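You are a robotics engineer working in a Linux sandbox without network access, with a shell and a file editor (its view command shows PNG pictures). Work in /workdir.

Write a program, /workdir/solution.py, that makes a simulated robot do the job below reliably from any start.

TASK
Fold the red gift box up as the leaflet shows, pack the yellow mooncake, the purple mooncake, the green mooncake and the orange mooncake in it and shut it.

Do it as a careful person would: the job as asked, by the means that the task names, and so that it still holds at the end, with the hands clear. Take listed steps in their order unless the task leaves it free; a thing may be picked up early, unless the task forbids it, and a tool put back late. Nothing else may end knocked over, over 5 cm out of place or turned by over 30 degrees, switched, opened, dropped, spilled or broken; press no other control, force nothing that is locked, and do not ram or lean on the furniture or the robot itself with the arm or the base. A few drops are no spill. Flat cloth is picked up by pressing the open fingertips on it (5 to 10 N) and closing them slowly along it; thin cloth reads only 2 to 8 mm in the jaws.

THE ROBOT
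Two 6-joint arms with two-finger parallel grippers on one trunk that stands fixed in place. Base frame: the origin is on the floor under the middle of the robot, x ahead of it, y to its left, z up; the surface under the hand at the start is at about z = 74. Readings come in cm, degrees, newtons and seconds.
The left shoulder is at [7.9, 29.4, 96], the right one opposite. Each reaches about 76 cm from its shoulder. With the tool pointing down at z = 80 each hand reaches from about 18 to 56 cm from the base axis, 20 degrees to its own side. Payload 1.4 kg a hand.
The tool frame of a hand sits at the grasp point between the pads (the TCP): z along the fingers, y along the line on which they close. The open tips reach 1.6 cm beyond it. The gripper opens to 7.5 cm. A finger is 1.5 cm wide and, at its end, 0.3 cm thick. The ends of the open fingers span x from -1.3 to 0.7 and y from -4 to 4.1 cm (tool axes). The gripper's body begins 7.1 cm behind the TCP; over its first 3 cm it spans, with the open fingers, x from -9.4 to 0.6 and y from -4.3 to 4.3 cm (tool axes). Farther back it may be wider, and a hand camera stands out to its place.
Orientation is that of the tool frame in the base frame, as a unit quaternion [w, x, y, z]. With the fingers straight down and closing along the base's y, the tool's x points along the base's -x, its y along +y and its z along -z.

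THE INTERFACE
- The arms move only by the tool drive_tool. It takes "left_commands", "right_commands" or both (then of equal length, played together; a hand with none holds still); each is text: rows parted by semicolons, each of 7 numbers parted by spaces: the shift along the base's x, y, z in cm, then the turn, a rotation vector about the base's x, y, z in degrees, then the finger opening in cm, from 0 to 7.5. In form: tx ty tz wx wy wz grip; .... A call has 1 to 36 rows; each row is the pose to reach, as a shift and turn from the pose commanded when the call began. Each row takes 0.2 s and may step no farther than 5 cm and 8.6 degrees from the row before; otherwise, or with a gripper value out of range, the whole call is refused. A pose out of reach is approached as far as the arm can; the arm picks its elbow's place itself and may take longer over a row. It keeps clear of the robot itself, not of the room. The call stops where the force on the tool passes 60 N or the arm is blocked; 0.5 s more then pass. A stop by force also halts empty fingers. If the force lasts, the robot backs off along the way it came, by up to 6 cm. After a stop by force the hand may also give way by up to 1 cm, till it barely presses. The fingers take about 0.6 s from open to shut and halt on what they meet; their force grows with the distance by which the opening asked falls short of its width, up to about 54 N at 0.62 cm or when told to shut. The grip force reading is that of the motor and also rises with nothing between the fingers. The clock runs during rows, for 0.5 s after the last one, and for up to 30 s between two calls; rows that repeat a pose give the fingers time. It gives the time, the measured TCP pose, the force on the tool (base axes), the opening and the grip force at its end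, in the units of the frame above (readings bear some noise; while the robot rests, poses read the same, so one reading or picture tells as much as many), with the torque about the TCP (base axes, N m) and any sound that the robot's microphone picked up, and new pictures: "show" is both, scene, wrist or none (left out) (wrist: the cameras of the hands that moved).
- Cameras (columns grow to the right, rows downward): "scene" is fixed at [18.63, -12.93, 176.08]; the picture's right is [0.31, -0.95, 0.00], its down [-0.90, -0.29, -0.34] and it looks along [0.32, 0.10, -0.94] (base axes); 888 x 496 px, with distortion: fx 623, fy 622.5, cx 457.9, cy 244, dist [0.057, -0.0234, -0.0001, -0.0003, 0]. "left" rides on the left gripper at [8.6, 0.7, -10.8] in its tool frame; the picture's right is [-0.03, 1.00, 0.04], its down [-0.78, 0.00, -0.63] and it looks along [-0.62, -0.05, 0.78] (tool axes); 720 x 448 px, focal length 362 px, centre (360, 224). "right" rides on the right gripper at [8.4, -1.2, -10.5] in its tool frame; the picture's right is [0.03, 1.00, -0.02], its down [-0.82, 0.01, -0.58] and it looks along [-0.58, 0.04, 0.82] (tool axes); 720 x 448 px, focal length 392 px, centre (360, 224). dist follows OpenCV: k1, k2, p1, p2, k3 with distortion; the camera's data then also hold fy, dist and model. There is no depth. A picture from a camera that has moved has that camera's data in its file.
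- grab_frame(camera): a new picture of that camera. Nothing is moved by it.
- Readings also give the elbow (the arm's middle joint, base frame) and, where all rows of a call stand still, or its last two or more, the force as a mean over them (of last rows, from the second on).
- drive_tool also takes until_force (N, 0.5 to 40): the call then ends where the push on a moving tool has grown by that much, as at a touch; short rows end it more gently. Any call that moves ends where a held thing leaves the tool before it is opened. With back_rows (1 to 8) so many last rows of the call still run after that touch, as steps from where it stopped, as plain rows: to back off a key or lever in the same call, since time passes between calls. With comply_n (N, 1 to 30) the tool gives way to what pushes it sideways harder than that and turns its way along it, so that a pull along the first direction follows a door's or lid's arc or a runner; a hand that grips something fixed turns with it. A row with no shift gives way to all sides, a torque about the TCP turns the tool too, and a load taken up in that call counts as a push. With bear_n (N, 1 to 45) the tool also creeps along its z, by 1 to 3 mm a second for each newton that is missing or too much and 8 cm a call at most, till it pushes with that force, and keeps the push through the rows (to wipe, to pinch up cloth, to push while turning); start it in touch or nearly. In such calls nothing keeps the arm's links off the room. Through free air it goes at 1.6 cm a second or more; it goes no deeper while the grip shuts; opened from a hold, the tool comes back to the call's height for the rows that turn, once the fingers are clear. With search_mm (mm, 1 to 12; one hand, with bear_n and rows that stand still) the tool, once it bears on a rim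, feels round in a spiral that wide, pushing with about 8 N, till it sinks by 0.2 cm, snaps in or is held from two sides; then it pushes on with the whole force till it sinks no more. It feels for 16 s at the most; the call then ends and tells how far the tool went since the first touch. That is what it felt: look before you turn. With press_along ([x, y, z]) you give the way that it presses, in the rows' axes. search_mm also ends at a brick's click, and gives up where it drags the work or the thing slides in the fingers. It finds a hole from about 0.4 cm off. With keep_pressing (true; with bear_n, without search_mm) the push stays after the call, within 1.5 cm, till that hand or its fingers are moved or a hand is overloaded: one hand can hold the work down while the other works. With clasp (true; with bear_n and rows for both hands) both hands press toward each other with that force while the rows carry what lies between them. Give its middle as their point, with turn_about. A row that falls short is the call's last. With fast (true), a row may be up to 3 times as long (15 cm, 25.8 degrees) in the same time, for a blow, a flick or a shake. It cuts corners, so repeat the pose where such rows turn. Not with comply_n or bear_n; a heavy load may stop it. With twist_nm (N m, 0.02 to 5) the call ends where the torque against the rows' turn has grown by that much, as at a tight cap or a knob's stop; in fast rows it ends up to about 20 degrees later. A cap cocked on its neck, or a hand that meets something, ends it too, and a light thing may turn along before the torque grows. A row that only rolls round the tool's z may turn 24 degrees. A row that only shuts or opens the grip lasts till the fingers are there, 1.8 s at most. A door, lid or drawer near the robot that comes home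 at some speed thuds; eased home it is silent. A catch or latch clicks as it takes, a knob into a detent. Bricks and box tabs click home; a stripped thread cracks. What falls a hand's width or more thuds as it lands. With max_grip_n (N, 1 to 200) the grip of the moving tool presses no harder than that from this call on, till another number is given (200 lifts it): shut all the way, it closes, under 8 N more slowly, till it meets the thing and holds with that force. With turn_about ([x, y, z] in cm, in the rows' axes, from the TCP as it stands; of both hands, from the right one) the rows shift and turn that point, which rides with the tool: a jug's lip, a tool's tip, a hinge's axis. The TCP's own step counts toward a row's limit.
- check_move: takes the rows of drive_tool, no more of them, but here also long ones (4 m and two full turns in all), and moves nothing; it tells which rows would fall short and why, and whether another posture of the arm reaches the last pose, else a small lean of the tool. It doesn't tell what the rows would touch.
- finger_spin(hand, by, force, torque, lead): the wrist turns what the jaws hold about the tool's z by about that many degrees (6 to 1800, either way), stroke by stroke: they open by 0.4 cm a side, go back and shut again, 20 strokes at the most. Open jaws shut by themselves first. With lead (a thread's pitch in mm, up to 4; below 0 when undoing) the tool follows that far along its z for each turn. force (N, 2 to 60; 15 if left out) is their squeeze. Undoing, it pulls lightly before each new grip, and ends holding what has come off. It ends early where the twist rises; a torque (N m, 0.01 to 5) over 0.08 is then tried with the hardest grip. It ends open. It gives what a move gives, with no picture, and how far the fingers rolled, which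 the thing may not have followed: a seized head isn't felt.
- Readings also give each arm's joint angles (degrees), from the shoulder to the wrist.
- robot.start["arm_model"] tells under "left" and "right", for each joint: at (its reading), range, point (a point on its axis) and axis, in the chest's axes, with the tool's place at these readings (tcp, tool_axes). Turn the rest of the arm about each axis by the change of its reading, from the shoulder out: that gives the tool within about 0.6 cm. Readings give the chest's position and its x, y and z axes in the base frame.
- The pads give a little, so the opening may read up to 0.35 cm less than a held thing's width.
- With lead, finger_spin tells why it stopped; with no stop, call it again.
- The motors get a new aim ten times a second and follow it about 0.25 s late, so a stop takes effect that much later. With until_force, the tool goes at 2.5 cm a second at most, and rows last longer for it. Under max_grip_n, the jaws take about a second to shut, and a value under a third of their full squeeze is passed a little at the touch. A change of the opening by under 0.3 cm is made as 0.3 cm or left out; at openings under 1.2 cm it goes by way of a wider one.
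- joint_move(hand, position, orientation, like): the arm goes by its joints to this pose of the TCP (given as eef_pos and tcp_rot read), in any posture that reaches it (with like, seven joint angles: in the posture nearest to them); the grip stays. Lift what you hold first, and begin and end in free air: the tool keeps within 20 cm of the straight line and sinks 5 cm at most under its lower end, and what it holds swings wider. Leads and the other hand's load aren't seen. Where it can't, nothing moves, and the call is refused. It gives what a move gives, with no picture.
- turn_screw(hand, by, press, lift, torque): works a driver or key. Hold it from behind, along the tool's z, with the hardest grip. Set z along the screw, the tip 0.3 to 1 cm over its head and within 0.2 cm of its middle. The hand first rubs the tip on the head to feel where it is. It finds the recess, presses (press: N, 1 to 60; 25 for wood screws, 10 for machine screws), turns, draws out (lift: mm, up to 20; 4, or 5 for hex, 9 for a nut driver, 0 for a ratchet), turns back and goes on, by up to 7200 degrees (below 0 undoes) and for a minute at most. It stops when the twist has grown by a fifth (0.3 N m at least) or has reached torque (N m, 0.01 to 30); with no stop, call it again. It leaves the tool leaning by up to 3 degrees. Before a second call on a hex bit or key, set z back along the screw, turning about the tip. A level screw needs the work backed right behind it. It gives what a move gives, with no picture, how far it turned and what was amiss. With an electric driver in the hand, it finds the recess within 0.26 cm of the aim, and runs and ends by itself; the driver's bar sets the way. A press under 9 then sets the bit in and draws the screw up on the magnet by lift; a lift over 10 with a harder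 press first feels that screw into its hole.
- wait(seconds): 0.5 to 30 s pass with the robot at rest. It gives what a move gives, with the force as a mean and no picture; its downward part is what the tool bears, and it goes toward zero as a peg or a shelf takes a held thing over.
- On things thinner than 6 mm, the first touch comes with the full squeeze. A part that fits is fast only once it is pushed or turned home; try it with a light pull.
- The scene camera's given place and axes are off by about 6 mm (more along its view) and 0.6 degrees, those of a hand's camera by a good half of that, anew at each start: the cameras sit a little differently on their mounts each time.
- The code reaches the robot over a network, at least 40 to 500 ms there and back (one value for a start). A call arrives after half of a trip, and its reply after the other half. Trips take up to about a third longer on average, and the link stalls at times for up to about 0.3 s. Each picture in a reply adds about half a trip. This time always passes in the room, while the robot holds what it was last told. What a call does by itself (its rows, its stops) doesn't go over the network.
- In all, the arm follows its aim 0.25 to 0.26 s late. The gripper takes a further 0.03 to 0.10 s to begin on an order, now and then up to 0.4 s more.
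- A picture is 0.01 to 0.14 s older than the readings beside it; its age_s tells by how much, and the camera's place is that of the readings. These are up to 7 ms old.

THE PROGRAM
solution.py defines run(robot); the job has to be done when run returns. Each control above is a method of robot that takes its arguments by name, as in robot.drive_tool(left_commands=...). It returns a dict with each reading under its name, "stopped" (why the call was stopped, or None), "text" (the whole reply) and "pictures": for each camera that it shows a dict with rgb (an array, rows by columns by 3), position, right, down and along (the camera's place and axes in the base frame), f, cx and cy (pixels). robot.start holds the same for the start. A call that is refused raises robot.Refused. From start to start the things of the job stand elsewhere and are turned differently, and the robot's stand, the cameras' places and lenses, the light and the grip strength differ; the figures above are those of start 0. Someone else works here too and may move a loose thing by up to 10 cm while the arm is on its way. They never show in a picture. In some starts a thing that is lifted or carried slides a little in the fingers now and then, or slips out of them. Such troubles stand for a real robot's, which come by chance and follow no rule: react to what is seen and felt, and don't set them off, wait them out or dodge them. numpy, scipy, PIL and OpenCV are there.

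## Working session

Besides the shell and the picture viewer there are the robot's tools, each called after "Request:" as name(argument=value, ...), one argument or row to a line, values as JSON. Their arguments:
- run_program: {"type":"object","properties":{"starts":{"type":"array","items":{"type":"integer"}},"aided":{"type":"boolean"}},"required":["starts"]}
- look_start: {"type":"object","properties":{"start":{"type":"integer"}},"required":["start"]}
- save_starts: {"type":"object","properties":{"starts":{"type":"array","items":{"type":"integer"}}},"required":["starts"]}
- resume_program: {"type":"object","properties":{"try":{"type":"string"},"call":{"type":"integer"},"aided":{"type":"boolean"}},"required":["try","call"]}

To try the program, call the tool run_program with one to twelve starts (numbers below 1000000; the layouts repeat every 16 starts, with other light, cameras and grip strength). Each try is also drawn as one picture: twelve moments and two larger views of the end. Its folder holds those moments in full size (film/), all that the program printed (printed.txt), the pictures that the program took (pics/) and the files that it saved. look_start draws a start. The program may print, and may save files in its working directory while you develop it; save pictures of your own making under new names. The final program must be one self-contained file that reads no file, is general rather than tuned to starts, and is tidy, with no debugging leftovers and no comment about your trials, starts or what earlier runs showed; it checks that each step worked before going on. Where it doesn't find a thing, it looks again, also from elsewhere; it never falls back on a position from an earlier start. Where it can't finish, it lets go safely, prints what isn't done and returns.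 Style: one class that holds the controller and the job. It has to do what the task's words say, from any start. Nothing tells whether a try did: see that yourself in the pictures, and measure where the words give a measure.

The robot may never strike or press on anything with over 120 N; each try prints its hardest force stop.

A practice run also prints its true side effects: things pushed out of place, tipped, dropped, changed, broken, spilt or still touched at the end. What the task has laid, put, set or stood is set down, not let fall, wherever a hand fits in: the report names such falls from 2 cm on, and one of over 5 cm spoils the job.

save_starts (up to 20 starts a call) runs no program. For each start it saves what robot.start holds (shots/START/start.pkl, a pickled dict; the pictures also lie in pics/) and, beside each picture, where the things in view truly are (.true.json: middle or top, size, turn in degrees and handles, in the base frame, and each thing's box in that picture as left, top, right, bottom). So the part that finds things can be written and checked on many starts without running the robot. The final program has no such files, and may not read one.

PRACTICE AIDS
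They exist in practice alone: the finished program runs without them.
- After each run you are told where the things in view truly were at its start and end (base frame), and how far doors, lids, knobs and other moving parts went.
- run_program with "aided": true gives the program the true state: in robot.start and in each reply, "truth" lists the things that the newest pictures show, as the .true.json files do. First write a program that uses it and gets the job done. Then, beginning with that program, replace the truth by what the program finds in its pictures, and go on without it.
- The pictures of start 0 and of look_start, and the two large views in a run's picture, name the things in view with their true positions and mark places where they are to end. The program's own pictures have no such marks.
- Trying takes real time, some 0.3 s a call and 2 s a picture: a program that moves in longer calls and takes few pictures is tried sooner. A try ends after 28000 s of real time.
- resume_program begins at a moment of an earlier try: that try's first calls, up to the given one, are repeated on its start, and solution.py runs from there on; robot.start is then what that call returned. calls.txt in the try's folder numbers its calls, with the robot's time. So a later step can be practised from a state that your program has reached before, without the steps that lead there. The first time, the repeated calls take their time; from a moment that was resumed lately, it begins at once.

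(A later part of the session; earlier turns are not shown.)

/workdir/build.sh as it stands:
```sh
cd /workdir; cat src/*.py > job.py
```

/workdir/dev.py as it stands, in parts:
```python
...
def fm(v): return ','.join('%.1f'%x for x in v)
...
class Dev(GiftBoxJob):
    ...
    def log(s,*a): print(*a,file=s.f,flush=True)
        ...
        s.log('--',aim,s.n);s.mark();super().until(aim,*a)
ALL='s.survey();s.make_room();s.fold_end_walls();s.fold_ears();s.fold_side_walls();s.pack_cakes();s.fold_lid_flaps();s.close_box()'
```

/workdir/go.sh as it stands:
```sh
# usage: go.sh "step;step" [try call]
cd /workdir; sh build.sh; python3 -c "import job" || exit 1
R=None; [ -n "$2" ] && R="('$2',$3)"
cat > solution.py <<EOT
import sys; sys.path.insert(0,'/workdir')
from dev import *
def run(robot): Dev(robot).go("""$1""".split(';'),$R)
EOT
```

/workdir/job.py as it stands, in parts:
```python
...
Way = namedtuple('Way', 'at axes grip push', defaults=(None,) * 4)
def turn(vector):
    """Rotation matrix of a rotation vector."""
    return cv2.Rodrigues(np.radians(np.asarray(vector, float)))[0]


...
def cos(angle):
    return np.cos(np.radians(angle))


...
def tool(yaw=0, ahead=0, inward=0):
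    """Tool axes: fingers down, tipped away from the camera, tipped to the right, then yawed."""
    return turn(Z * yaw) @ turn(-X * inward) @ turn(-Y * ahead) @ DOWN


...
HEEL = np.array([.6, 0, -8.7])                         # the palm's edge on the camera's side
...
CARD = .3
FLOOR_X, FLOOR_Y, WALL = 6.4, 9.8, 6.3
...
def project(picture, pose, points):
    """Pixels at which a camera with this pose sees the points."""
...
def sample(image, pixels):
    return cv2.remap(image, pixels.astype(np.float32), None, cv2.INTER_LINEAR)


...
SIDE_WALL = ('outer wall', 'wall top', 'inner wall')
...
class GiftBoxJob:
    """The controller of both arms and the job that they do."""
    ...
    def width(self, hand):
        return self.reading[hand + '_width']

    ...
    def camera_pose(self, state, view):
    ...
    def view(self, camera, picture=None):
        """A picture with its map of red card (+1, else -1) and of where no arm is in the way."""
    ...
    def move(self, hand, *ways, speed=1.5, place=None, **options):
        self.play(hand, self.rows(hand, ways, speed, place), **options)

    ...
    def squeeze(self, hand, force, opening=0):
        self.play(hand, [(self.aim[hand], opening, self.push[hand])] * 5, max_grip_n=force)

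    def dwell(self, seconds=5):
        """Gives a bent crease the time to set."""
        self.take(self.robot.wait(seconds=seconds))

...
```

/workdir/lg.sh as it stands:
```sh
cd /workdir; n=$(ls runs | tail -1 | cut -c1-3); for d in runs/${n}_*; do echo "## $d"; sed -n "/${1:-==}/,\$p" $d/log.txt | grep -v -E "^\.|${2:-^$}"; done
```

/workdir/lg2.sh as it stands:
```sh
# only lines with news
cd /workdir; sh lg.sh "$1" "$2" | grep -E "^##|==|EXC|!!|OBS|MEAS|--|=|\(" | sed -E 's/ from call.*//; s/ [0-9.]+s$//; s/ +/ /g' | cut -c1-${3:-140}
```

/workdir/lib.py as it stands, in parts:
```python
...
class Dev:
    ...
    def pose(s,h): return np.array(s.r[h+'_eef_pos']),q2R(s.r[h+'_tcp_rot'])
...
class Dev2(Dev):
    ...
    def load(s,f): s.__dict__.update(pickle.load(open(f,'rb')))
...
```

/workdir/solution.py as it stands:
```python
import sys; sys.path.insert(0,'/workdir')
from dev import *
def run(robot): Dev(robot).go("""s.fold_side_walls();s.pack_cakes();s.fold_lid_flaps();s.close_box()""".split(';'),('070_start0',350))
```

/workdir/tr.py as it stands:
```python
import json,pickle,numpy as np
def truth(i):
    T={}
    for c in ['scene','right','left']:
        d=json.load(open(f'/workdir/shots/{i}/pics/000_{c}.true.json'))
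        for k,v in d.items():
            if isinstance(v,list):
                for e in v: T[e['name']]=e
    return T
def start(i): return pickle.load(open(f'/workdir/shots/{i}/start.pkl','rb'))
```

```bash
cd /workdir && sh lg2.sh "==" "settle|follow" | grep -E "==|--|EXC|!!|yel|pur|gre|ora|lower_ear" | grep -v "MEAS.*err" | head -60
```

```text
== s.fold_side_walls()
-- fold the left outer wall 350
 379 lower_ear r 4.1,10.4,4.5 e -0.8,0.5,-0.1 w0.2 box(46.1 2.6 74.2 -10 t0) bw=57
 380 lower_ear r 3.0,10.4,3.9 e -0.9,0.5,-0.2 w0.2 bw=72
 394 lower_ear r 2.9,9.6,3.4 e -0.1,0.0,0.0 w0.2 liw=103
 395 lower_ear r 2.2,9.5,2.7 e -0.3,0.0,-0.0 w0.2 liw=108 lwt=10 low=88 llw=-3
-- fold the right outer wall 446
 !! {'heard': 'click, click'}
== s.pack_cakes()
 510 pick l -0.9,40.3,4.6 e 0.1,0.1,-0.1 w5.2 gre(50.7 42.0 79.0 157 t1)
 515 travel l 1.5,3.8,8.0 e -0.4,0.1,-0.7 w5.2 gre(47.7 6.7 82.7 82 t1)
 520 put l 2.9,3.1,2.6 e 1.0,-0.5,1.2 w5.2 table:0.1 gre(49.1 5.7 77.4 82 t3) liw=80 low=47
 525 put l 3.3,3.1,1.6 e 0.2,-0.6,0.8 w5.2 table:-0.5 gre(49.4 5.4 76.4 81 t1)
 526 put l 3.2,3.1,0.7 e 0.1,-0.6,-0.1 w6.1 table:-0.5 box(46.2 3.4 74.2 -9 t0) gre(49.4 5.5 75.5 81 t0) liw=77 low=43
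 527 put l 0.8,3.8,8.2 e -1.1,0.2,-1.6 w6.1 table:0.5 gre(49.2 5.9 75.5 78 t0) liw=72
 542 pick r 14.1,35.2,4.8 e 0.2,-0.2,0.2 w5.2 ora(54.7 -33.6 78.9 -5 t1)
 547 travel r 2.0,3.8,8.5 e -0.2,0.3,-0.6 w5.2 ora(47.4 -0.5 82.9 -10 t1)
 551 put r 2.3,3.2,1.8 e 0.1,-0.2,0.0 w5.2 arm:0.4 table:0.4 ora(47.9 0.0 76.3 -10 t0)
 556 put r 3.7,3.1,1.5 e 0.3,-0.4,0.3 w5.2 arm:0.2 table:-0.2 ora(49.2 0.0 76.0 -9 t1)
 557 put r 3.8,3.1,1.5 e 0.4,-0.3,0.3 w6.1 arm:0.3 table:-0.2 gre(49.4 6.3 75.5 78 t0) ora(49.3 -0.1 75.5 -9 t0)
 !! {'stopped': 'stopped in row 6 (left hand): the held thing left the tool; the commanded pose is now the measured one'}
 589 pick l -13.0,45.5,4.7 e 0.3,0.0,0.1 w5.2 yel(40.4 49.6 79.2 -60 t0)
 594 travel l -3.1,3.6,8.3 e -0.7,0.1,-0.5 w5.2 yel(42.7 7.7 83.1 -99 t1)
 599 put l -2.2,3.4,1.4 e 0.1,-0.1,-0.1 w5.2 arm:-0.3 table:0.3 yel(43.4 7.3 76.1 -99 t0)
 603 put l -1.2,3.3,1.2 e 0.2,-0.2,0.4 w5.2 arm:-1.2 table:-0.3 yel(44.4 7.1 75.9 -99 t0) gre(49.6 6.3 75.5 81 t0)
 604 put l -1.0,3.3,1.2 e 0.3,-0.2,0.4 w6.1 arm:-1.1 table:-0.3 yel(44.4 7.1 75.5 -99 t0) low=41
 !! {'stopped': 'stopped in row 6 (right hand): the held thing left the tool; the commanded pose is now the measured one'}
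 623 pick r 7.2,46.3,4.5 e -0.3,0.0,-0.1 w4.3 pur(45.2 -42.8 75.2 -110 t0)
 642 pick r 7.4,46.4,4.8 e 0.1,-0.1,0.1 w5.2 pur(45.1 -42.8 79.1 -110 t1)
 647 travel r -2.9,3.5,8.4 e -0.5,0.1,-0.5 w5.2 LIM4 pur(41.9 0.7 83.1 -99 t2)
 652 put r -2.4,3.5,1.7 e -0.0,0.1,0.1 w5.2 arm:-0.3 table:0.5 pur(42.3 0.7 76.4 -100 t0)
 653 put r -1.2,3.3,1.3 e 0.2,-0.2,0.3 w5.2 arm:-1.3 table:-0.1 pur(43.6 0.8 76.0 -99 t1)
 654 put r -1.0,3.0,1.4 e 0.4,-0.5,0.3 w6.1 arm:-1.3 table:-0.1 pur(43.8 1.0 75.5 -99 t0)
== s.fold_lid_flaps()
-- fold the tuck flap 669
 676 squeeze l 7.1,6.2,18.9 e -0.6,-0.0,-2.2 w0.3 LIM4 pur(43.7 0.7 75.5 -98 t0)
 677 twist l 4.2,5.6,18.8 e -1.4,-0.6,0.8 w0.3 LIM4 box(46.5 3.3 74.6 -11 t2) yel(44.8 7.2 76.1 -101 t2) pur(44.0 0.8 75.8 -100 t2) gre(50.0
 679 twist l 5.8,12.6,17.7 e 0.1,0.4,-2.2 w3.0 LIM46 box(46.1 3.0 74.2 -8 t0) yel(44.1 6.9 75.5 -97 t0) pur(43.7 0.5 75.5 -97 t0) gre(49.4 6
-- fold the left lid wing 682
 690 twist l 4.6,7.6,10.2 e 0.5,-0.5,-0.8 w0.2 box(46.3 2.9 74.2 -10 t0) yel(44.6 6.8 75.5 -100 t0) pur(43.9 0.5 75.5 -99 t0) gre(49.8 5.8 7
 699 fold_wing l 6.6,6.6,10.5 e 0.2,0.9,-0.8 w1.4 yel(44.8 6.6 75.8 -101 t1) gre(50.0 5.5 75.8 79 t1) ora(49.4 -0.9 75.7 -11 t1) llw=19
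 702 fold_wing l 5.0,15.2,9.6 e -0.8,0.4,-1.6 w5.0 LIM46 box(46.5 2.5 74.2 -11 t0) yel(44.8 6.5 75.5 -101 t0) pur(44.0 0.1 75.5 -101 t0) gre
 716 travel l -3.4,9.8,7.3 e 0.1,0.3,-1.1 w3.0 yel(45.1 6.3 75.5 -102 t0) gre(50.3 5.1 75.5 78 t0) ora(49.6 -1.3 75.5 -12 t0)
-- fold the tuck flap 726
-- fold the right lid wing 726
 731 squeeze r 6.0,11.5,10.9 e -0.2,-0.1,-0.1 w0.2 ora(49.6 -1.2 75.5 -10 t0)
 732 twist r 3.6,8.0,10.7 e 0.1,-0.1,-0.1 w0.2 box(46.8 2.5 74.3 -10 t1) yel(45.0 6.4 75.6 -100 t1) pur(44.3 0.0 75.7 -99 t1) gre(50.3 5.3 7
 734 twist r -1.1,13.5,10.7 e 0.2,0.1,0.2 w3.0 box(46.3 2.4 74.2 -11 t0) yel(44.7 6.3 75.5 -101 t0) pur(43.8 0.0 75.5 -101 t0) gre(50.0 5.1 
 748 let_go l -3.3,8.5,6.7 e -1.1,-0.3,-1.8 w3.0 box(44.9 3.8 74.2 -4 t0) yel(42.8 7.4 75.5 -94 t0) pur(42.7 1.0 75.5 -94 t0) gre(48.2 6.8 7
== s.close_box()
 770 shut_lid l -11.1,4.4,6.0 e -0.1,0.4,-1.2 w0.0 box(44.8 4.2 74.2 -2 t0) yel(42.7 7.8 75.5 -93 t0) gre(48.2 7.3 75.5 87 t0) ora(48.3 0.9 
 773 shut_lid r -8.6,8.0,1.9 e -2.8,3.5,-4.8 w4.5 box(44.2 2.7 74.2 1 t0) yel(41.8 6.2 75.5 -90 t0) gre(47.4 6.0 75.5 90 t0) ora(47.8 -0.4 7
 777 view pur(42.5 -0.5 75.5 -88 t0)
```

```bash
cd /workdir && sh lg2.sh "==" "settle|follow" 110 | awk '$1>=389 && $1<=490' | cut -c1-100; grep -E "^.?(57[0-9]|580) " runs/071_start0/log.txt | cut -c1-90; sed -n '228,230p' runs/071_start0/calls.txt | cut -c1-200
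```

```text
 390 roll_side l 1.6,9.5,9.0 e 0.6,0.2,0.4 w5.9 lbe=91 liw=33 lwt=7 low=90
 391 roll_side l 2.7,8.2,8.3 e 1.0,0.2,0.9 w5.9 liw=45 lwt=12
 392 roll_side l 3.3,7.6,7.3 e 1.1,-0.1,1.2 w5.9 liw=60
 393 roll_side l 2.7,7.7,4.5 e -0.1,0.1,-0.4 w5.4 liw=100
 394 lower_ear r 2.9,9.6,3.4 e -0.1,0.0,0.0 w0.2 liw=103
 395 lower_ear r 2.2,9.5,2.7 e -0.3,0.0,-0.0 w0.2 liw=108 lwt=10 low=88 llw=-3
 396 roll_side l 2.5,8.0,3.0 e -0.3,0.0,-0.4 w4.4 bw=92 liw=126
 397 roll_side l 2.5,8.5,2.0 e -0.3,-0.1,-0.5 w3.2 liw=140 lwt=12 low=90
 398 roll_side l 2.5,8.8,1.8 e -0.3,-0.3,-0.4 w2.5 liw=135 lwt=25
 399 squeeze l 2.5,8.9,1.8 e -0.3,-0.2,-0.4 w2.3 liw=132 lwt=30
 400 squeeze l 2.5,9.4,1.6 e -0.3,0.3,-0.6 w1.0 liw=126 lwt=51
 401 squeeze l 2.5,9.4,1.6 e -0.3,0.3,-0.6 w1.0 liw=123 lwt=55
 402 seat_tabs l 2.4,9.7,1.2 e -1.6,0.4,-1.0 w0.9 table:0.2 liw=118 lwt=62
 403 squeeze l 2.4,9.6,1.2 e -1.5,0.3,-1.0 w0.9 table:0.2 liw=113 lwt=67 llw=7
 411 squeeze l 2.4,9.5,1.2 e -1.6,0.2,-1.1 w0.9 table:0.1 liw=110 lwt=70
 437 seat_tabs l 3.7,9.2,2.4 e 0.5,-0.1,1.1 w3.5 table:-0.0 liw=104 lwt=65
 439 squeeze l 3.7,9.4,2.3 e 0.4,0.1,1.1 w1.2 liw=111
 441 squeeze l 3.8,9.5,2.4 e 0.5,0.2,1.1 w0.9 liw=114
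 442 fold_side r 2.6,9.5,3.1 e 0.1,-0.1,0.4 w2.0 rbe=85
 446 OBS rs 0.87 -0.1,-0.5,-0.2,0.1 fw=89 bw=89 lfe=90 lbe=90 llw=15(7) low=90 lwt=87(66) liw=93(114
 453 raise_sid r -0.9,5.2,12.1 e 0.1,0.0,-0.1 w4.0 box(46.2 2.3 74.3 -10 t0) bw=85 rwt=7 riw=34
 455 raise_sid r -1.0,16.1,9.5 e -0.0,0.2,-0.3 w4.0 row=49 rwt=1 riw=23
 459 OBS rls 0.86 0.1,-0.5,-0.4,0.6 fw=89 bw=81 lfe=90 lbe=90 llw=8 low=90 lwt=87(65) liw=93(115) rf
 466 roll_side r 1.6,9.3,9.0 e 0.6,-0.1,0.3 w6.0 rbe=90 row=90 rwt=7 riw=34
 467 roll_side r 2.5,7.9,8.2 e 0.8,-0.2,0.9 w6.0 rwt=13 riw=46 liw=116
 468 roll_side r 3.4,7.4,7.3 e 1.2,-0.3,1.3 w6.0 riw=58
 469 roll_side r 3.0,7.6,4.7 e 0.2,0.0,-0.2 w5.4 rfe=90 riw=99
 470 roll_side r 2.6,7.9,3.0 e -0.2,-0.1,-0.4 w4.5 row=88 riw=124
 471 roll_side r 2.5,8.3,2.3 e -0.3,-0.2,-0.2 w3.1 row=90 rwt=17 riw=134
 472 roll_side r 2.5,8.8,1.9 e -0.3,-0.3,-0.2 w2.0 rwt=36 riw=128
 473 squeeze r 2.6,9.2,1.8 e -0.2,0.1,-0.4 w1.2 rwt=52 riw=124
 474 squeeze r 2.5,9.3,1.7 e -0.3,0.3,-0.5 w0.9 rwt=57 riw=122
 476 seat_tabs r 1.9,9.9,1.2 e -2.0,0.6,-1.1 w0.8 table:0.2 box(46.4 2.3 74.6 -10 t4) rwt=59 lwt=63
 477 squeeze r 2.0,9.9,1.2 e -2.0,0.6,-1.0 w0.8 table:0.2 riw=119
 478 squeeze r 2.2,9.8,1.3 e -1.7,0.5,-1.0 w0.9 table:0.2 rwt=70 riw=110
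 480 squeeze r 2.5,9.7,1.3 e -1.5,0.4,-1.0 w0.9 table:0.2 box(46.3 2.5 74.3 -8 t1)
 483 squeeze r 2.6,9.7,1.2 e -1.4,0.4,-1.1 w0.9 table:0.1 rwt=80 riw=100
 486 seat_tabs r 3.4,9.0,1.7 e 0.1,-0.3,0.4 w3.5 table:0.3 rwt=87 riw=92 liw=118
 570 squeeze l -12.8,45.3,0.7 e 0.2,0.0,0.1 w5.2   
 571 squeeze l -12.8,45.3,0.7 e 0.2,0.0,0.1 w5.2   
 572 pick l -12.8,45.4,4.6 e 0.3,0.1,-0.1 w4.0   
 573 pick l -12.9,45.3,5.1 e 0.2,0.1,0.4 w7.5   
.574 travel l -18.7,39.8,11.0 e -0.1,-0.1,0.1 w7.5   
 576 MEAS yel d0.6 0.69 err 0.4,0.2 y-1 sz0.1 h43
.577 travel l -13.4,45.2,6.1 e -0.1,-0.0,-0.1 w7.5   
 578 settle l -13.1,45.4,6.2 e 0.2,0.1,0.0 w7.5   
 579 settle l -13.1,45.5,6.2 e 0.2,0.2,0.0 w7.5   
 580 settle l -13.2,45.4,6.1 e 0.0,0.1,-0.1 w7.5   
228 370.3 s grab_frame
229 374.2 s drive_tool
230 378.2 s drive_tool
```

```bash
cd /workdir && python3 - <<'E'
s=open('dev.py').read()
s=s.replace("ALL='s.survey","""    def wall(s,h,tag): s.log('  W',tag,'w%.2f'%s.width(h),*['%.1f'%s.T[h+' '+n]['now'] for n in SIDE_WALL+('back ear','front ear')],s.clicks)
    def pressing(s,force):
        axes = tool(0, 48 + .45 * force)
        return Way((-3.6, 9.3, WALL + CARD) - axes @ HEEL, axes, push=-force * Z)
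    def x1(s,h):
        for w in (1.6,1.4,1.3,1.2,1.1,1.0,.9):
            s.move(h,s.pressing(3),Way(grip=2.1),Way());s.squeeze(h,30,w);s.wall(h,'set %.1f'%w)
            s.move(h,s.pressing(22),speed=.5);s.wall(h,'press');s.dwell(3);s.wall(h,'dwell')
            if s.clicks>1: break
    def x2(s,h):
        for f in (3,5,7):
            s.move(h,s.pressing(3),Way(grip=2.1),Way());s.squeeze(h,30,1.6);s.wall(h,'set')
            s.move(h,s.pressing(22),speed=.5);s.dwell(2);s.wall(h,'press');s.squeeze(h,f);s.wall(h,'sq%d'%f);s.dwell(3);s.wall(h,'dwell')
            if s.clicks>1: break
ALL='s.survey""")
open('dev.py','w').write(s)
E
ls runs/071_start0/at3*; sh go.sh "s.roll_side('left');s.x1('left')" 071_start0 383
```

```text
runs/071_start0/at350.pkl
runs/071_start0/at361.pkl
runs/071_start0/at371.pkl
runs/071_start0/at383.pkl
```

Request:
resume_program(
  try="071_start0",
  call=383,
  aided=true,
)

```text
start 0: the program ran to its end; ended at 759 s after 42 calls; force stops 0; side effects: moon box right back ear is still touched; moon box left side is still touched; moon box left inner is still touched; moon box left roll is still touched; picture: runs/072_start0/film.png
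truly, at the start (base frame, cm): red gift box middle [41.1, 4.8, 74.2], turned -88.0 degrees; yellow mooncake middle [48.2, 31.4, 75.2], turned -49.0 degrees; red gift box inside top [41.5, 4.8, 74.3], turned -88.0 degrees; purple mooncake middle [59.1, -26.0, 75.2], turned -62.0 degrees; green mooncake middle [50.6, 41.9, 75.2], turned 158.0 degrees; orange mooncake middle [30.7, -20.9, 75.2], turned 83.0 degrees; red gift box right front ear middle [32.0, -7.8, 74.2], turned to -0.0 degrees (shut 90.0, open 0.0); red gift box front wall middle [31.6, 4.5, 74.2], turned to 0.0 degrees (shut 90.0, open 0.0); red gift box left front ear middle [31.3, 16.9, 74.2], turned to -0.0 degrees (shut 90.0, open 0.0); red gift box left wall top middle [40.6, 21.3, 74.2], turned to 0.0 degrees (shut 90.0, open 0.0); red gift box left outer wall middle [40.7, 17.8, 74.2], turned to 0.0 degrees (shut 90.0, open 0.0); red gift box left inner wall middle [40.5, 24.7, 74.2], turned to 0.0 degrees (shut 90.0, open 0.0); red gift box right outer wall middle [41.5, -8.2, 74.2], turned to 0.0 degrees (shut 90.0, open 0.0); red gift box right wall top middle [41.6, -11.7, 74.2], turned to 0.0 degrees (shut 90.0, open 0.0); red gift box right inner wall middle [41.7, -15.1, 74.2], turned to 0.0 degrees (shut 90.0, open 0.0); red gift box left back ear middle [50.1, 17.4, 74.2], turned to 0.0 degrees (shut 90.0, open 0.0)
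truly, at the end (base frame, cm): red gift box middle [46.1, 2.5, 74.2], turned -100.0 degrees; yellow mooncake middle [40.6, 49.4, 75.2], turned -60.0 degrees; red gift box inside top [46.5, 2.4, 74.3], turned -100.0 degrees; purple mooncake middle [45.5, -42.8, 75.2], turned -109.0 degrees; green mooncake middle [50.6, 41.9, 75.2], turned 158.0 degrees; orange mooncake middle [55.0, -33.6, 75.2], turned -5.0 degrees; red gift box left back ear middle [51.2, 11.2, 77.1], turned to 89.6 degrees (shut 90.0, open 0.0); red gift box right back ear middle [47.8, -7.6, 77.1], turned to 87.5 degrees (shut 90.0, open 0.0); red gift box left inner wall middle [47.7, 11.5, 77.6], turned to 110.7 degrees (shut 90.0, open 0.0); red gift box left outer wall middle [47.8, 12.2, 77.4], turned to 90.0 degrees (shut 90.0, open 0.0); red gift box left wall top middle [47.8, 11.8, 80.6], turned to 69.3 degrees (shut 90.0, open 0.0); red gift box right front ear middle [41.0, -6.4, 77.1], turned to 86.8 degrees (shut 90.0, open 0.0); red gift box right outer wall middle [43.8, -10.3, 74.2], turned to 0.1 degrees (shut 90.0, open 0.0); red gift box left front ear middle [44.4, 12.5, 77.1], turned to 89.6 degrees (shut 90.0, open 0.0); red gift box right wall top middle [43.2, -13.7, 74.2], turned to 0.7 degrees (shut 90.0, open 0.0); red gift box left lid wing middle [53.9, 12.3, 86.9], turned to 6.6 degrees (shut 90.0, open 0.0)
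truly, parts that move: red gift box right front ear turns from 90 (shut) to 0 (open) degrees: -0 at the start, -0 to 86.9 on the way, 86.8 at the end; red gift box front wall turns from 90 (shut) to 0 (open) degrees: 0 at the start, 0 to 92.1 on the way, 92.1 at the end; red gift box left front ear turns from 90 (shut) to 0 (open) degrees: -0 at the start, -0 to 90.1 on the way, 89.6 at the end; red gift box left wall top turns from 90 (shut) to 0 (open) degrees: 0 at the start, 0 to 73.4 on the way, 69.3 at the end; red gift box left outer wall turns from 90 (shut) to 0 (open) degrees: 0 at the start, 0 to 90.6 on the way, 90 at the end; red gift box left inner wall turns from 90 (shut) to 0 (open) degrees: 0 at the start, 0 to 139.5 on the way, 110.7 at the end; red gift box right outer wall turns from 90 (shut) to 0 (open) degrees: 0 at the start, 0 to 0.2 on the way, 0.1 at the end; red gift box right wall top turns from 90 (shut) to 0 (open) degrees: 0 at the start, 0 to 0.7 on the way, 0.7 at the end
```

```bash
cd /workdir && sh lg.sh "==" | grep -E "  W|EXC|!!" | head -40
```

```text
  W set 1.6 w1.66 90.2 55.3 117.2 89.8 89.8 0
  W press w1.64 89.3 73.3 98.1 89.6 89.6 0
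  W dwell w1.56 89.3 73.4 98.5 89.6 89.6 0
  W set 1.4 w1.27 89.8 69.4 106.6 89.6 89.6 0
  W press w1.25 89.7 70.0 106.1 89.6 89.6 0
  W dwell w1.25 89.7 69.9 106.2 89.6 89.6 0
  W set 1.3 w1.17 90.0 67.8 109.5 89.6 89.6 0
  W press w1.14 89.8 69.8 107.6 89.6 89.6 0
  W dwell w1.17 89.8 69.7 107.7 89.6 89.6 0
  W set 1.2 w1.27 89.9 67.1 109.3 89.6 89.6 0
  W press w1.30 89.8 69.6 109.0 89.6 89.6 0
  W dwell w1.30 89.8 69.7 108.9 89.6 89.6 0
  W set 1.1 w1.09 89.9 67.6 110.3 89.6 89.6 0
  W press w1.09 89.9 69.5 108.7 89.6 89.6 0
  W dwell w1.07 89.9 69.5 108.7 89.6 89.6 0
  W set 1.0 w1.12 89.9 66.5 111.0 89.6 89.6 0
  W press w0.99 90.0 69.0 110.1 89.6 89.6 0
  W dwell w0.99 89.9 69.8 109.2 89.6 89.6 0
  W set 0.9 w0.91 90.1 67.6 112.3 89.7 89.7 0
  W press w0.94 90.0 68.4 111.6 89.6 89.6 0
  W dwell w0.91 90.0 69.3 110.7 89.6 89.6 0
```

```bash
cd /workdir && python3 - <<'E'
s=open('dev.py').read()
a=s.index("    def wall(s,h,tag)");b=s.index("    def pressing")
s=s[:a]+"""    def wall(s,h,tag):
        o,t,i=[s.T[h+' '+n]['now'] for n in SIDE_WALL]
        s.log('  W',tag,'w%.2f'%s.width(h),o,t,'Y%.2f'%(9.8+6.3*cos(o)+.7*cos(o+t)+6.4*cos(o+t+i)),s.T[h+' back ear']['now'],s.clicks or '')
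"""+s[b:]
s=s.replace("ALL='s.survey","""    def x3(s,h):
        s.squeeze(h,4);s.move(h,s.pressing(22),speed=.5);s.dwell(3);s.wall(h,'press')
        for f in (1.5,3,4.5,6,8,4,0):
            s.move(h,Way(push=(0,-f,-22)),Way());s.dwell(2);s.wall(h,'in%d'%f)
            if s.clicks>1: break
ALL='s.survey""")
open('dev.py','w').write(s)
E
sh go.sh "s.roll_side('left');s.x2('left')" 071_start0 383
```

```text
(no output)
```

Request:
resume_program(
  try="071_start0",
  call=383,
  aided=true,
)

```text
start 0: the program ran to its end; ended at 734 s after 35 calls; force stops 0; side effects: moon box right back ear is still touched; moon box left side is still touched; moon box left inner is still touched; moon box left roll is still touched; picture: runs/073_start0/film.png
truly, at the start (base frame, cm): red gift box middle [41.1, 4.8, 74.2], turned -88.0 degrees; yellow mooncake middle [48.2, 31.4, 75.2], turned -49.0 degrees; red gift box inside top [41.5, 4.8, 74.3], turned -88.0 degrees; purple mooncake middle [59.1, -26.0, 75.2], turned -62.0 degrees; green mooncake middle [50.6, 41.9, 75.2], turned 158.0 degrees; orange mooncake middle [30.7, -20.9, 75.2], turned 83.0 degrees; red gift box right front ear middle [32.0, -7.8, 74.2], turned to -0.0 degrees (shut 90.0, open 0.0); red gift box front wall middle [31.6, 4.5, 74.2], turned to 0.0 degrees (shut 90.0, open 0.0); red gift box left front ear middle [31.3, 16.9, 74.2], turned to -0.0 degrees (shut 90.0, open 0.0); red gift box left wall top middle [40.6, 21.3, 74.2], turned to 0.0 degrees (shut 90.0, open 0.0); red gift box left outer wall middle [40.7, 17.8, 74.2], turned to 0.0 degrees (shut 90.0, open 0.0); red gift box left inner wall middle [40.5, 24.7, 74.2], turned to 0.0 degrees (shut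 90.0, open 0.0); red gift box right outer wall middle [41.5, -8.2, 74.2], turned to 0.0 degrees (shut 90.0, open 0.0); red gift box right wall top middle [41.6, -11.7, 74.2], turned to 0.0 degrees (shut 90.0, open 0.0); red gift box right inner wall middle [41.7, -15.1, 74.2], turned to 0.0 degrees (shut 90.0, open 0.0); red gift box left back ear middle [50.1, 17.4, 74.2], turned to 0.0 degrees (shut 90.0, open 0.0)
truly, at the end (base frame, cm): red gift box middle [46.1, 2.5, 74.2], turned -100.0 degrees; yellow mooncake middle [40.6, 49.4, 75.2], turned -60.0 degrees; red gift box inside top [46.5, 2.5, 74.3], turned -100.0 degrees; purple mooncake middle [45.5, -42.8, 75.2], turned -109.0 degrees; green mooncake middle [50.6, 41.9, 75.2], turned 158.0 degrees; orange mooncake middle [55.0, -33.6, 75.2], turned -5.0 degrees; red gift box left back ear middle [51.1, 11.3, 77.1], turned to 89.6 degrees (shut 90.0, open 0.0); red gift box right back ear middle [47.8, -7.5, 77.1], turned to 87.2 degrees (shut 90.0, open 0.0); red gift box left inner wall middle [47.7, 11.6, 77.6], turned to 110.4 degrees (shut 90.0, open 0.0); red gift box left outer wall middle [47.8, 12.2, 77.4], turned to 90.0 degrees (shut 90.0, open 0.0); red gift box right front ear middle [41.0, -6.4, 77.1], turned to 86.8 degrees (shut 90.0, open 0.0); red gift box right outer wall middle [43.8, -10.3, 74.2], turned to 0.1 degrees (shut 90.0, open 0.0); red gift box left front ear middle [44.3, 12.5, 77.1], turned to 89.6 degrees (shut 90.0, open 0.0); red gift box right wall top middle [43.2, -13.7, 74.2], turned to 0.7 degrees (shut 90.0, open 0.0); red gift box left lid wing middle [53.9, 12.4, 86.9], turned to 6.7 degrees (shut 90.0, open 0.0); red gift box right lid wing middle [50.3,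 -9.4, 86.9], turned to 0.4 degrees (shut 90.0, open 0.0)
truly, parts that move: red gift box right front ear turns from 90 (shut) to 0 (open) degrees: -0 at the start, -0 to 86.9 on the way, 86.8 at the end; red gift box front wall turns from 90 (shut) to 0 (open) degrees: 0 at the start, 0 to 92.1 on the way, 92.1 at the end; red gift box left front ear turns from 90 (shut) to 0 (open) degrees: -0 at the start, -0 to 90.1 on the way, 89.6 at the end; red gift box left wall top turns from 90 (shut) to 0 (open) degrees: 0 at the start, 0 to 73.1 on the way, 69.6 at the end; red gift box left outer wall turns from 90 (shut) to 0 (open) degrees: 0 at the start, 0 to 90.6 on the way, 90 at the end; red gift box left inner wall turns from 90 (shut) to 0 (open) degrees: 0 at the start, 0 to 140.2 on the way, 110.4 at the end; red gift box right outer wall turns from 90 (shut) to 0 (open) degrees: 0 at the start, 0 to 0.1 on the way, 0.1 at the end; red gift box right wall top turns from 90 (shut) to 0 (open) degrees: 0 at the start, 0 to 0.7 on the way, 0.7 at the end
```

```bash
cd /workdir && sh lg.sh "==" | grep -E "  W|EXC|!!" | head -40; sh go.sh "s.roll_side('left');s.x3('left')" 071_start0 383
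```

```text
  W set w1.61 90.2 54.4 Y8.48 89.8 
  W press w1.59 89.3 73.1 Y8.24 89.6 
  W sq3 w1.48 89.4 72.9 Y8.33 89.6 
  W dwell w1.48 89.4 72.8 Y8.33 89.6 
  W set w1.69 89.6 67.3 Y8.27 89.6 
  W press w1.69 89.5 71.5 Y8.51 89.6 
  W sq5 w1.35 89.6 71.1 Y8.51 89.6 
  W dwell w1.35 89.6 71.1 Y8.53 89.6 
  W set w1.69 89.5 66.8 Y8.22 89.6 
  W press w1.59 89.6 70.6 Y8.67 89.6 
  W sq7 w0.96 89.9 69.3 Y9.03 89.6 
  W dwell w0.91 90.0 69.6 Y9.14 89.6 
```

Request:
resume_program(
  try="071_start0",
  call=383,
  aided=true,
)

```text
start 0: the program ran to its end; ended at 723 s after 34 calls; force stops 0; side effects: moon box right back ear is still touched; moon box left side is still touched; moon box left inner is still touched; moon box left roll is still touched; picture: runs/074_start0/film.png
truly, at the start (base frame, cm): red gift box middle [41.1, 4.8, 74.2], turned -88.0 degrees; yellow mooncake middle [48.2, 31.4, 75.2], turned -49.0 degrees; red gift box inside top [41.5, 4.8, 74.3], turned -88.0 degrees; purple mooncake middle [59.1, -26.0, 75.2], turned -62.0 degrees; green mooncake middle [50.6, 41.9, 75.2], turned 158.0 degrees; orange mooncake middle [30.7, -20.9, 75.2], turned 83.0 degrees; red gift box right front ear middle [32.0, -7.8, 74.2], turned to -0.0 degrees (shut 90.0, open 0.0); red gift box front wall middle [31.6, 4.5, 74.2], turned to 0.0 degrees (shut 90.0, open 0.0); red gift box left front ear middle [31.3, 16.9, 74.2], turned to -0.0 degrees (shut 90.0, open 0.0); red gift box left wall top middle [40.6, 21.3, 74.2], turned to 0.0 degrees (shut 90.0, open 0.0); red gift box left outer wall middle [40.7, 17.8, 74.2], turned to 0.0 degrees (shut 90.0, open 0.0); red gift box left inner wall middle [40.5, 24.7, 74.2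], turned to 0.0 degrees (shut 90.0, open 0.0); red gift box right outer wall middle [41.5, -8.2, 74.2], turned to 0.0 degrees (shut 90.0, open 0.0); red gift box right wall top middle [41.6, -11.7, 74.2], turned to 0.0 degrees (shut 90.0, open 0.0); red gift box right inner wall middle [41.7, -15.1, 74.2], turned to 0.0 degrees (shut 90.0, open 0.0); red gift box left back ear middle [50.1, 17.4, 74.2], turned to 0.0 degrees (shut 90.0, open 0.0)
truly, at the end (base frame, cm): red gift box middle [46.0, 2.5, 74.2], turned -100.0 degrees; yellow mooncake middle [40.6, 49.4, 75.2], turned -60.0 degrees; red gift box inside top [46.4, 2.5, 74.3], turned -100.0 degrees; purple mooncake middle [45.5, -42.8, 75.2], turned -109.0 degrees; green mooncake middle [50.6, 41.9, 75.2], turned 158.0 degrees; orange mooncake middle [55.0, -33.6, 75.2], turned -5.0 degrees; red gift box left back ear middle [51.1, 11.3, 77.1], turned to 89.6 degrees (shut 90.0, open 0.0); red gift box left inner wall middle [47.7, 11.6, 77.6], turned to 109.0 degrees (shut 90.0, open 0.0); red gift box left outer wall middle [47.8, 12.2, 77.4], turned to 89.9 degrees (shut 90.0, open 0.0); red gift box right back ear middle [47.7, -7.6, 77.1], turned to 86.9 degrees (shut 90.0, open 0.0); red gift box right front ear middle [40.9, -6.3, 77.1], turned to 86.8 degrees (shut 90.0, open 0.0); red gift box right outer wall middle [43.7, -10.3, 74.2], turned to 0.1 degrees (shut 90.0, open 0.0); red gift box left front ear middle [44.3, 12.5, 77.1], turned to 89.6 degrees (shut 90.0, open 0.0); red gift box right wall top middle [43.1, -13.7, 74.2], turned to 0.7 degrees (shut 90.0, open 0.0); red gift box left lid wing middle [53.9, 12.3, 86.9], turned to 6.6 degrees (shut 90.0, open 0.0); red gift box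 right lid wing middle [50.2, -9.4, 86.9], turned to 0.4 degrees (shut 90.0, open 0.0)
truly, parts that move: red gift box right front ear turns from 90 (shut) to 0 (open) degrees: -0 at the start, -0 to 86.9 on the way, 86.8 at the end; red gift box front wall turns from 90 (shut) to 0 (open) degrees: 0 at the start, 0 to 92.1 on the way, 92.1 at the end; red gift box left front ear turns from 90 (shut) to 0 (open) degrees: -0 at the start, -0 to 90.1 on the way, 89.6 at the end; red gift box left wall top turns from 90 (shut) to 0 (open) degrees: 0 at the start, 0 to 70.5 on the way, 70.5 at the end; red gift box left outer wall turns from 90 (shut) to 0 (open) degrees: 0 at the start, 0 to 90.6 on the way, 89.9 at the end; red gift box left inner wall turns from 90 (shut) to 0 (open) degrees: 0 at the start, 0 to 139.7 on the way, 109 at the end; red gift box right outer wall turns from 90 (shut) to 0 (open) degrees: 0 at the start, 0 to 0.1 on the way, 0.1 at the end; red gift box right wall top turns from 90 (shut) to 0 (open) degrees: 0 at the start, 0 to 0.7 on the way, 0.7 at the end
```

```bash
cd /workdir && sh lg.sh "==" | grep -E "  W|EXC|!!" | head -40
```

```text
  W press w0.96 90.0 69.4 Y9.13 89.6 
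  W in1 w0.96 89.9 69.9 Y9.11 89.6 
  W in3 w0.96 89.9 70.0 Y9.10 89.6 
  W in4 w0.99 89.9 70.1 Y9.06 89.6 
  W in6 w0.99 89.9 70.2 Y9.05 89.6 
  W in8 w1.01 89.9 70.3 Y9.03 89.6 
  W in4 w0.99 89.9 70.5 Y9.05 89.6 
  W in0 w0.96 89.9 70.5 Y9.08 89.6 
```

```bash
cd /workdir && python3 - <<'E'
s=open('dev.py').read()
a=s.index("    def x1(");b=s.index("ALL='s.survey")
s=s[:a]+"""    def x1(s,h):
        s.squeeze(h,4)
        for f in (18,22,26,29,32,35,38,41):
            s.move(h,s.pressing(f),speed=.5);s.dwell(2);s.wall(h,'press%d F%s'%(f,fm(s.reading[h+'_wrist_force'])))
            if s.clicks>1: break
"""+s[b:]
open('dev.py','w').write(s)
E
sh go.sh "s.roll_side('left');s.x1('left')" 071_start0 383
```

```text
(no output)
```

Request:
resume_program(
  try="071_start0",
  call=383,
  aided=true,
)

```text
start 0: the program ran to its end; ended at 706 s after 25 calls; force stops 0; side effects: moon box right back ear is still touched; moon box left side is still touched; moon box left inner is still touched; moon box left roll is still touched; picture: runs/075_start0/film.png
truly, at the start (base frame, cm): red gift box middle [41.1, 4.8, 74.2], turned -88.0 degrees; yellow mooncake middle [48.2, 31.4, 75.2], turned -49.0 degrees; red gift box inside top [41.5, 4.8, 74.3], turned -88.0 degrees; purple mooncake middle [59.1, -26.0, 75.2], turned -62.0 degrees; green mooncake middle [50.6, 41.9, 75.2], turned 158.0 degrees; orange mooncake middle [30.7, -20.9, 75.2], turned 83.0 degrees; red gift box right front ear middle [32.0, -7.8, 74.2], turned to -0.0 degrees (shut 90.0, open 0.0); red gift box front wall middle [31.6, 4.5, 74.2], turned to 0.0 degrees (shut 90.0, open 0.0); red gift box left front ear middle [31.3, 16.9, 74.2], turned to -0.0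 degrees (shut 90.0, open 0.0); red gift box left wall top middle [40.6, 21.3, 74.2], turned to 0.0 degrees (shut 90.0, open 0.0); red gift box left outer wall middle [40.7, 17.8, 74.2], turned to 0.0 degrees (shut 90.0, open 0.0); red gift box left inner wall middle [40.5, 24.7, 74.2], turned to 0.0 degrees (shut 90.0, open 0.0); red gift box right outer wall middle [41.5, -8.2, 74.2], turned to 0.0 degrees (shut 90.0, open 0.0); red gift box right wall top middle [41.6, -11.7, 74.2], turned to 0.0 degrees (shut 90.0, open 0.0); red gift box right inner wall middle [41.7, -15.1, 74.2], turned to 0.0 degrees (shut 90.0, open 0.0); red gift box left back ear middle [50.1, 17.4, 74.2], turned to 0.0 degrees (shut 90.0, open 0.0)
truly, at the end (base frame, cm): red gift box middle [45.9, 2.7, 74.3], turned -99.0 degrees; yellow mooncake middle [40.6, 49.4, 75.2], turned -60.0 degrees; red gift box inside top [46.3, 2.7, 74.5], turned -99.0 degrees; purple mooncake middle [45.5, -42.8, 75.2], turned -109.0 degrees; green mooncake middle [50.6, 41.9, 75.2], turned 158.0 degrees; orange mooncake middle [55.0, -33.6, 75.2], turned -5.0 degrees; red gift box left back ear middle [50.8, 11.6, 77.4], turned to 89.6 degrees (shut 90.0, open 0.0); red gift box left inner wall middle [47.4, 11.8, 77.8], turned to 110.2 degrees (shut 90.0, open 0.0); red gift box left outer wall middle [47.5, 12.5, 77.5], turned to 89.9 degrees (shut 90.0, open 0.0); red gift box right back ear middle [47.7, -7.3, 77.4], turned to 87.8 degrees (shut 90.0, open 0.0); red gift box right front ear middle [40.9, -6.2, 77.2], turned to 86.8 degrees (shut 90.0, open 0.0); red gift box right outer wall middle [43.8, -10.1, 74.3], turned to 0.3 degrees (shut 90.0, open 0.0); red gift box left front ear middle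 [44.0, 12.7, 77.2], turned to 89.6 degrees (shut 90.0, open 0.0); red gift box right wall top middle [43.2, -13.5, 74.4], turned to 0.7 degrees (shut 90.0, open 0.0); red gift box right lid wing middle [50.0, -9.1, 87.1], turned to 0.4 degrees (shut 90.0, open 0.0); red gift box left lid wing middle [53.4, 12.7, 87.1], turned to 6.8 degrees (shut 90.0, open 0.0)
truly, parts that move: red gift box right front ear turns from 90 (shut) to 0 (open) degrees: -0 at the start, -0 to 86.9 on the way, 86.8 at the end; red gift box front wall turns from 90 (shut) to 0 (open) degrees: 0 at the start, 0 to 92.1 on the way, 92.1 at the end; red gift box left front ear turns from 90 (shut) to 0 (open) degrees: -0 at the start, -0 to 90.1 on the way, 89.6 at the end; red gift box left wall top turns from 90 (shut) to 0 (open) degrees: 0 at the start, 0 to 70 on the way, 69.9 at the end; red gift box left outer wall turns from 90 (shut) to 0 (open) degrees: 0 at the start, 0 to 90.6 on the way, 89.9 at the end; red gift box left inner wall turns from 90 (shut) to 0 (open) degrees: 0 at the start, 0 to 140 on the way, 110.2 at the end; red gift box right outer wall turns from 90 (shut) to 0 (open) degrees: 0 at the start, 0 to 0.3 on the way, 0.3 at the end; red gift box right wall top turns from 90 (shut) to 0 (open) degrees: 0 at the start, 0 to 0.7 on the way, 0.7 at the end
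```

```bash
cd /workdir && sh lg.sh "==" | grep -E "  W|EXC|!!| x1" | cut -c1-120| head -40
```

```text
 402 x1 l 2.3,9.6,1.2 e -1.6,0.3,-1.1 w0.9  table:0.2 liw=112 lwt=68
  W press18 F-2.8,1.6,31.3 w0.86 90.1 67.8 Y9.15 89.7 
 404 x1 l 2.2,9.5,1.1 e -1.9,0.2,-1.3 w0.9  table:-0.1 
  W press22 F1.3,-2.7,37.8 w0.86 90.0 68.9 Y9.15 89.6 
 406 x1 l 2.1,9.4,1.1 e -2.1,0.1,-1.7 w0.9  table:-0.3 
  W press26 F2.9,-2.2,43.1 w0.86 89.9 70.0 Y9.14 89.6 
   !! {'stopped': 'stopped in row 2 (left hand): the arm was blocked; the commanded pose is now the measured one', 'stop
 408 x1 l 2.9,9.7,2.6 e 0.0,0.0,0.0 w0.9  table:-0.5 liw=110 lwt=70
EXC Unfinished('the left hand was stopped: stopped in row 2 (left hand): the arm was blocked; the commanded pose is now 
```

```bash
cd /workdir && for r in 062 063 064 065 066; do echo "# $r $(grep -m3 == runs/${r}_start0/log.txt | cut -c3-28 | tr '\n' ' ')"; grep -E "wt=(6[5-9]|7|8)|heard|  W" runs/${r}_start0/log.txt | grep -v OBS | sed -E 's/ (table|arm|LIM)[^ ]*//g; s/ +/ /g' | cut -c1-100 | head -9; done; grep -n "wall top" runs/071_start0/pics/*true.json 2>/dev/null | head -2; python3 -c "
from tr import *
T=truth(0)
for k in T:
    if 'left' in k and ('wall' in k): print(T[k])" | cut -c1-420
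```

```text
# 062  s.roll_side('left') from   s.t2() from call 281 t 55  s.t1(1.3,fs=(5,12,18,23)) 
 271 roll_side l 1.7,9.4,9.1 e 0.6,0.1,0.5 w6.0 liw=32 lwt=8 low=90 lbe=91 lfe=90
 298 t1 l 2.2,9.2,1.1 e -1.2,0.2,-0.8 w1.3 liw=107 lwt=70 llw=6
 304 t1 l 3.2,8.8,2.3 e 0.4,-0.3,0.7 w4.0 liw=91 lwt=65
# 063  s.t1(16) from call 281 t   s.t1(22) from call 292 t   s.t1(25) from call 303 t  
 286 view liw=106 lwt=70 llw=6
 291 t1 l 3.2,9.5,2.5 e 0.4,0.2,1.1 w0.9 lwt=68
 293 t1 l 3.2,9.4,2.5 e 0.5,0.1,1.1 w1.3 lwt=65
 294 t1 l 1.8,9.3,1.2 e -1.9,-0.0,-1.3 w1.3 liw=108 lwt=70
 298 squeeze l 1.8,9.3,1.2 e -1.9,-0.0,-1.3 w0.9 liw=112 rbe=88 lwt=68
 304 t1 l 3.1,9.3,2.6 e 0.4,0.0,1.2 w1.3 lwt=65
 305 t1 l 1.8,9.2,1.2 e -1.9,-0.1,-1.4 w1.3 liw=107 lwt=70
 315 <module> l 3.1,9.3,2.7 e 0.3,0.0,1.3 w3.0 liw=101 lwt=65
# 064  s.t1(18) from call 281 t   s.t2() from call 283 t 55 
 283 t1 l 2.1,9.4,1.0 e -2.0,0.1,-1.2 w1.5 liw=101 lwt=72 llw=6
# 065  s.t1(18) from call 281 t   s.t2() from call 283 t 55  s.t3() from call 286 t 56 
 283 t1 l 2.1,9.4,1.1 e -2.0,0.1,-1.2 w1.5 liw=102 lwt=72 llw=6
 294 squeeze l 2.2,9.4,1.2 e -1.9,0.1,-1.1 w1.4 lwt=70
 310 squeeze l 2.3,9.6,1.2 e -1.8,0.3,-1.0 w0.9 liw=108 lwt=72
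 312 view liw=102 lwt=78
 !! {'heard': 'click, click'}
 318 squeeze l 2.3,9.5,1.1 e -1.8,0.2,-1.1 w1.0 liw=100 lwt=80 bw=87
# 066  s.t3('left') from call 28  s.t2() from call 298 t 58  s.inspect('right','right  
 283 seat_tabs l 2.1,9.4,1.1 e -1.9,0.1,-1.2 w1.0 liw=112 rbe=88 lwt=68 llw=6
 287 squeeze l 2.2,9.4,1.1 e -1.7,0.1,-1.1 w0.9 liw=110 lwt=70
 !! {'heard': 'click, click'}
 290 squeeze l 2.2,9.5,1.0 e -1.8,0.2,-1.3 w1.0 liw=95 lwt=85
 293 seat_tabs l 3.5,9.0,1.9 e 0.2,-0.3,0.7 w3.5 liw=92 lwt=87
 307 raise_sid r -1.0,5.2,12.1 e 0.0,0.0,-0.1 w4.0 rwt=7 riw=34
 !! {'heard': 'click, click'}
 330 seat_tabs r 2.1,9.6,0.9 e -1.8,0.3,-1.4 w0.9 rwt=87 riw=94
{'name': 'red gift box left wall top', 'centre': [40.6, 21.3, 74.2], 'moves': 'turns', 'axis': [1.0, 0.03, 0.0], 'pivot': [40.6, 20.9, 74.2], 'now': 0.0, 'shut_open': [90.0, 0.0], 'box': [392, 70, 403, 187]}
{'name': 'red gift box left outer wall', 'centre': [40.7, 17.8, 74.2], 'moves': 'turns', 'axis': [1.0, 0.03, 0.0], 'pivot': [40.8, 14.6, 74.2], 'now': 0.0, 'shut_open': [90.0, 0.0], 'box': [326, 65, 397, 190]}
{'name': 'red gift box left inner wall', 'centre': [40.5, 24.7, 74.2], 'handles': [[40.4, 27.0, 74.2]], 'moves': 'turns', 'axis': [1.0, 0.03, 0.0], 'pivot': [40.6, 21.6, 74.2], 'now': 0.0, 'shut_open': [90.0, 0.0], 'box': [398, 70, 472, 187]}
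```

```bash
cd /workdir && cat > t16.py <<'E'
from job import *
import pickle,tr,glob
class R: pass
r=R();r.start=tr.start(0);s=GiftBoxJob(r);tiles=[]
for f in sorted(glob.glob('runs/070_start0/obs*.pkl')):
    d=pickle.load(open(f,'rb'));n=f[-7:-4]
    if int(n)>350: break
    s.__dict__.update({k:v for k,v in pickle.load(open('runs/070_start0/at%s.pkl'%n,'rb')).items() if k in('state','red_level')});s.reading=d['reading']
    for c,p in d['views']:
        if c=='scene': continue
        p=dict(p,rgb=cv2.imdecode(p['rgb'],1));v=s.view(c,p);pose=s.camera_pose(s.state,v)
        for k in(1,-1):
          for y0 in (9.3,22.9):
            g=np.stack(np.meshgrid(k*(y0+np.arange(-1.5,1.5,.02)),np.arange(-6.5,6.5,.02),indexing='ij'),-1)[...,::-1]
            P=np.concatenate([g,np.full(g.shape[:2]+(1,),.3)],-1)@turn(Z*s.state[3]).T+s.state[:3]
            px=project(p,pose,P);dist=np.linalg.norm(P[75,325]-pose[0])
            if sample(v.free,px).mean()>.97 and (y0<10 or int(n)<200): tiles.append((y0,dist,sample(p['rgb'],px)))
T=[[t[2].copy() for t in sorted([t for t in tiles if t[0]==y],key=lambda t:t[1])[:3]] for y in(9.3,22.9)]
for t in T[0]+T[1]:
    for y in range(0,150,25): t[y,:12]=255;t[y,-12:]=255
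cv2.imwrite('v/m.png',np.hstack([np.vstack(t) for t in T])[...,::-1])
E
python3 t16.py
```

```text
Traceback (most recent call last):
  File "/workdir/t16.py", line 21, in <module>
    cv2.imwrite('v/m.png',np.hstack([np.vstack(t) for t in T])[...,::-1])
                          ~~~~~~~~~^^^^^^^^^^^^^^^^^^^^^^^^^^^
ValueError: all the input array dimensions except for the concatenation axis must match exactly, but along dimension 0, the array at index 0 has size 450 and the array at index 1 has size 150
```

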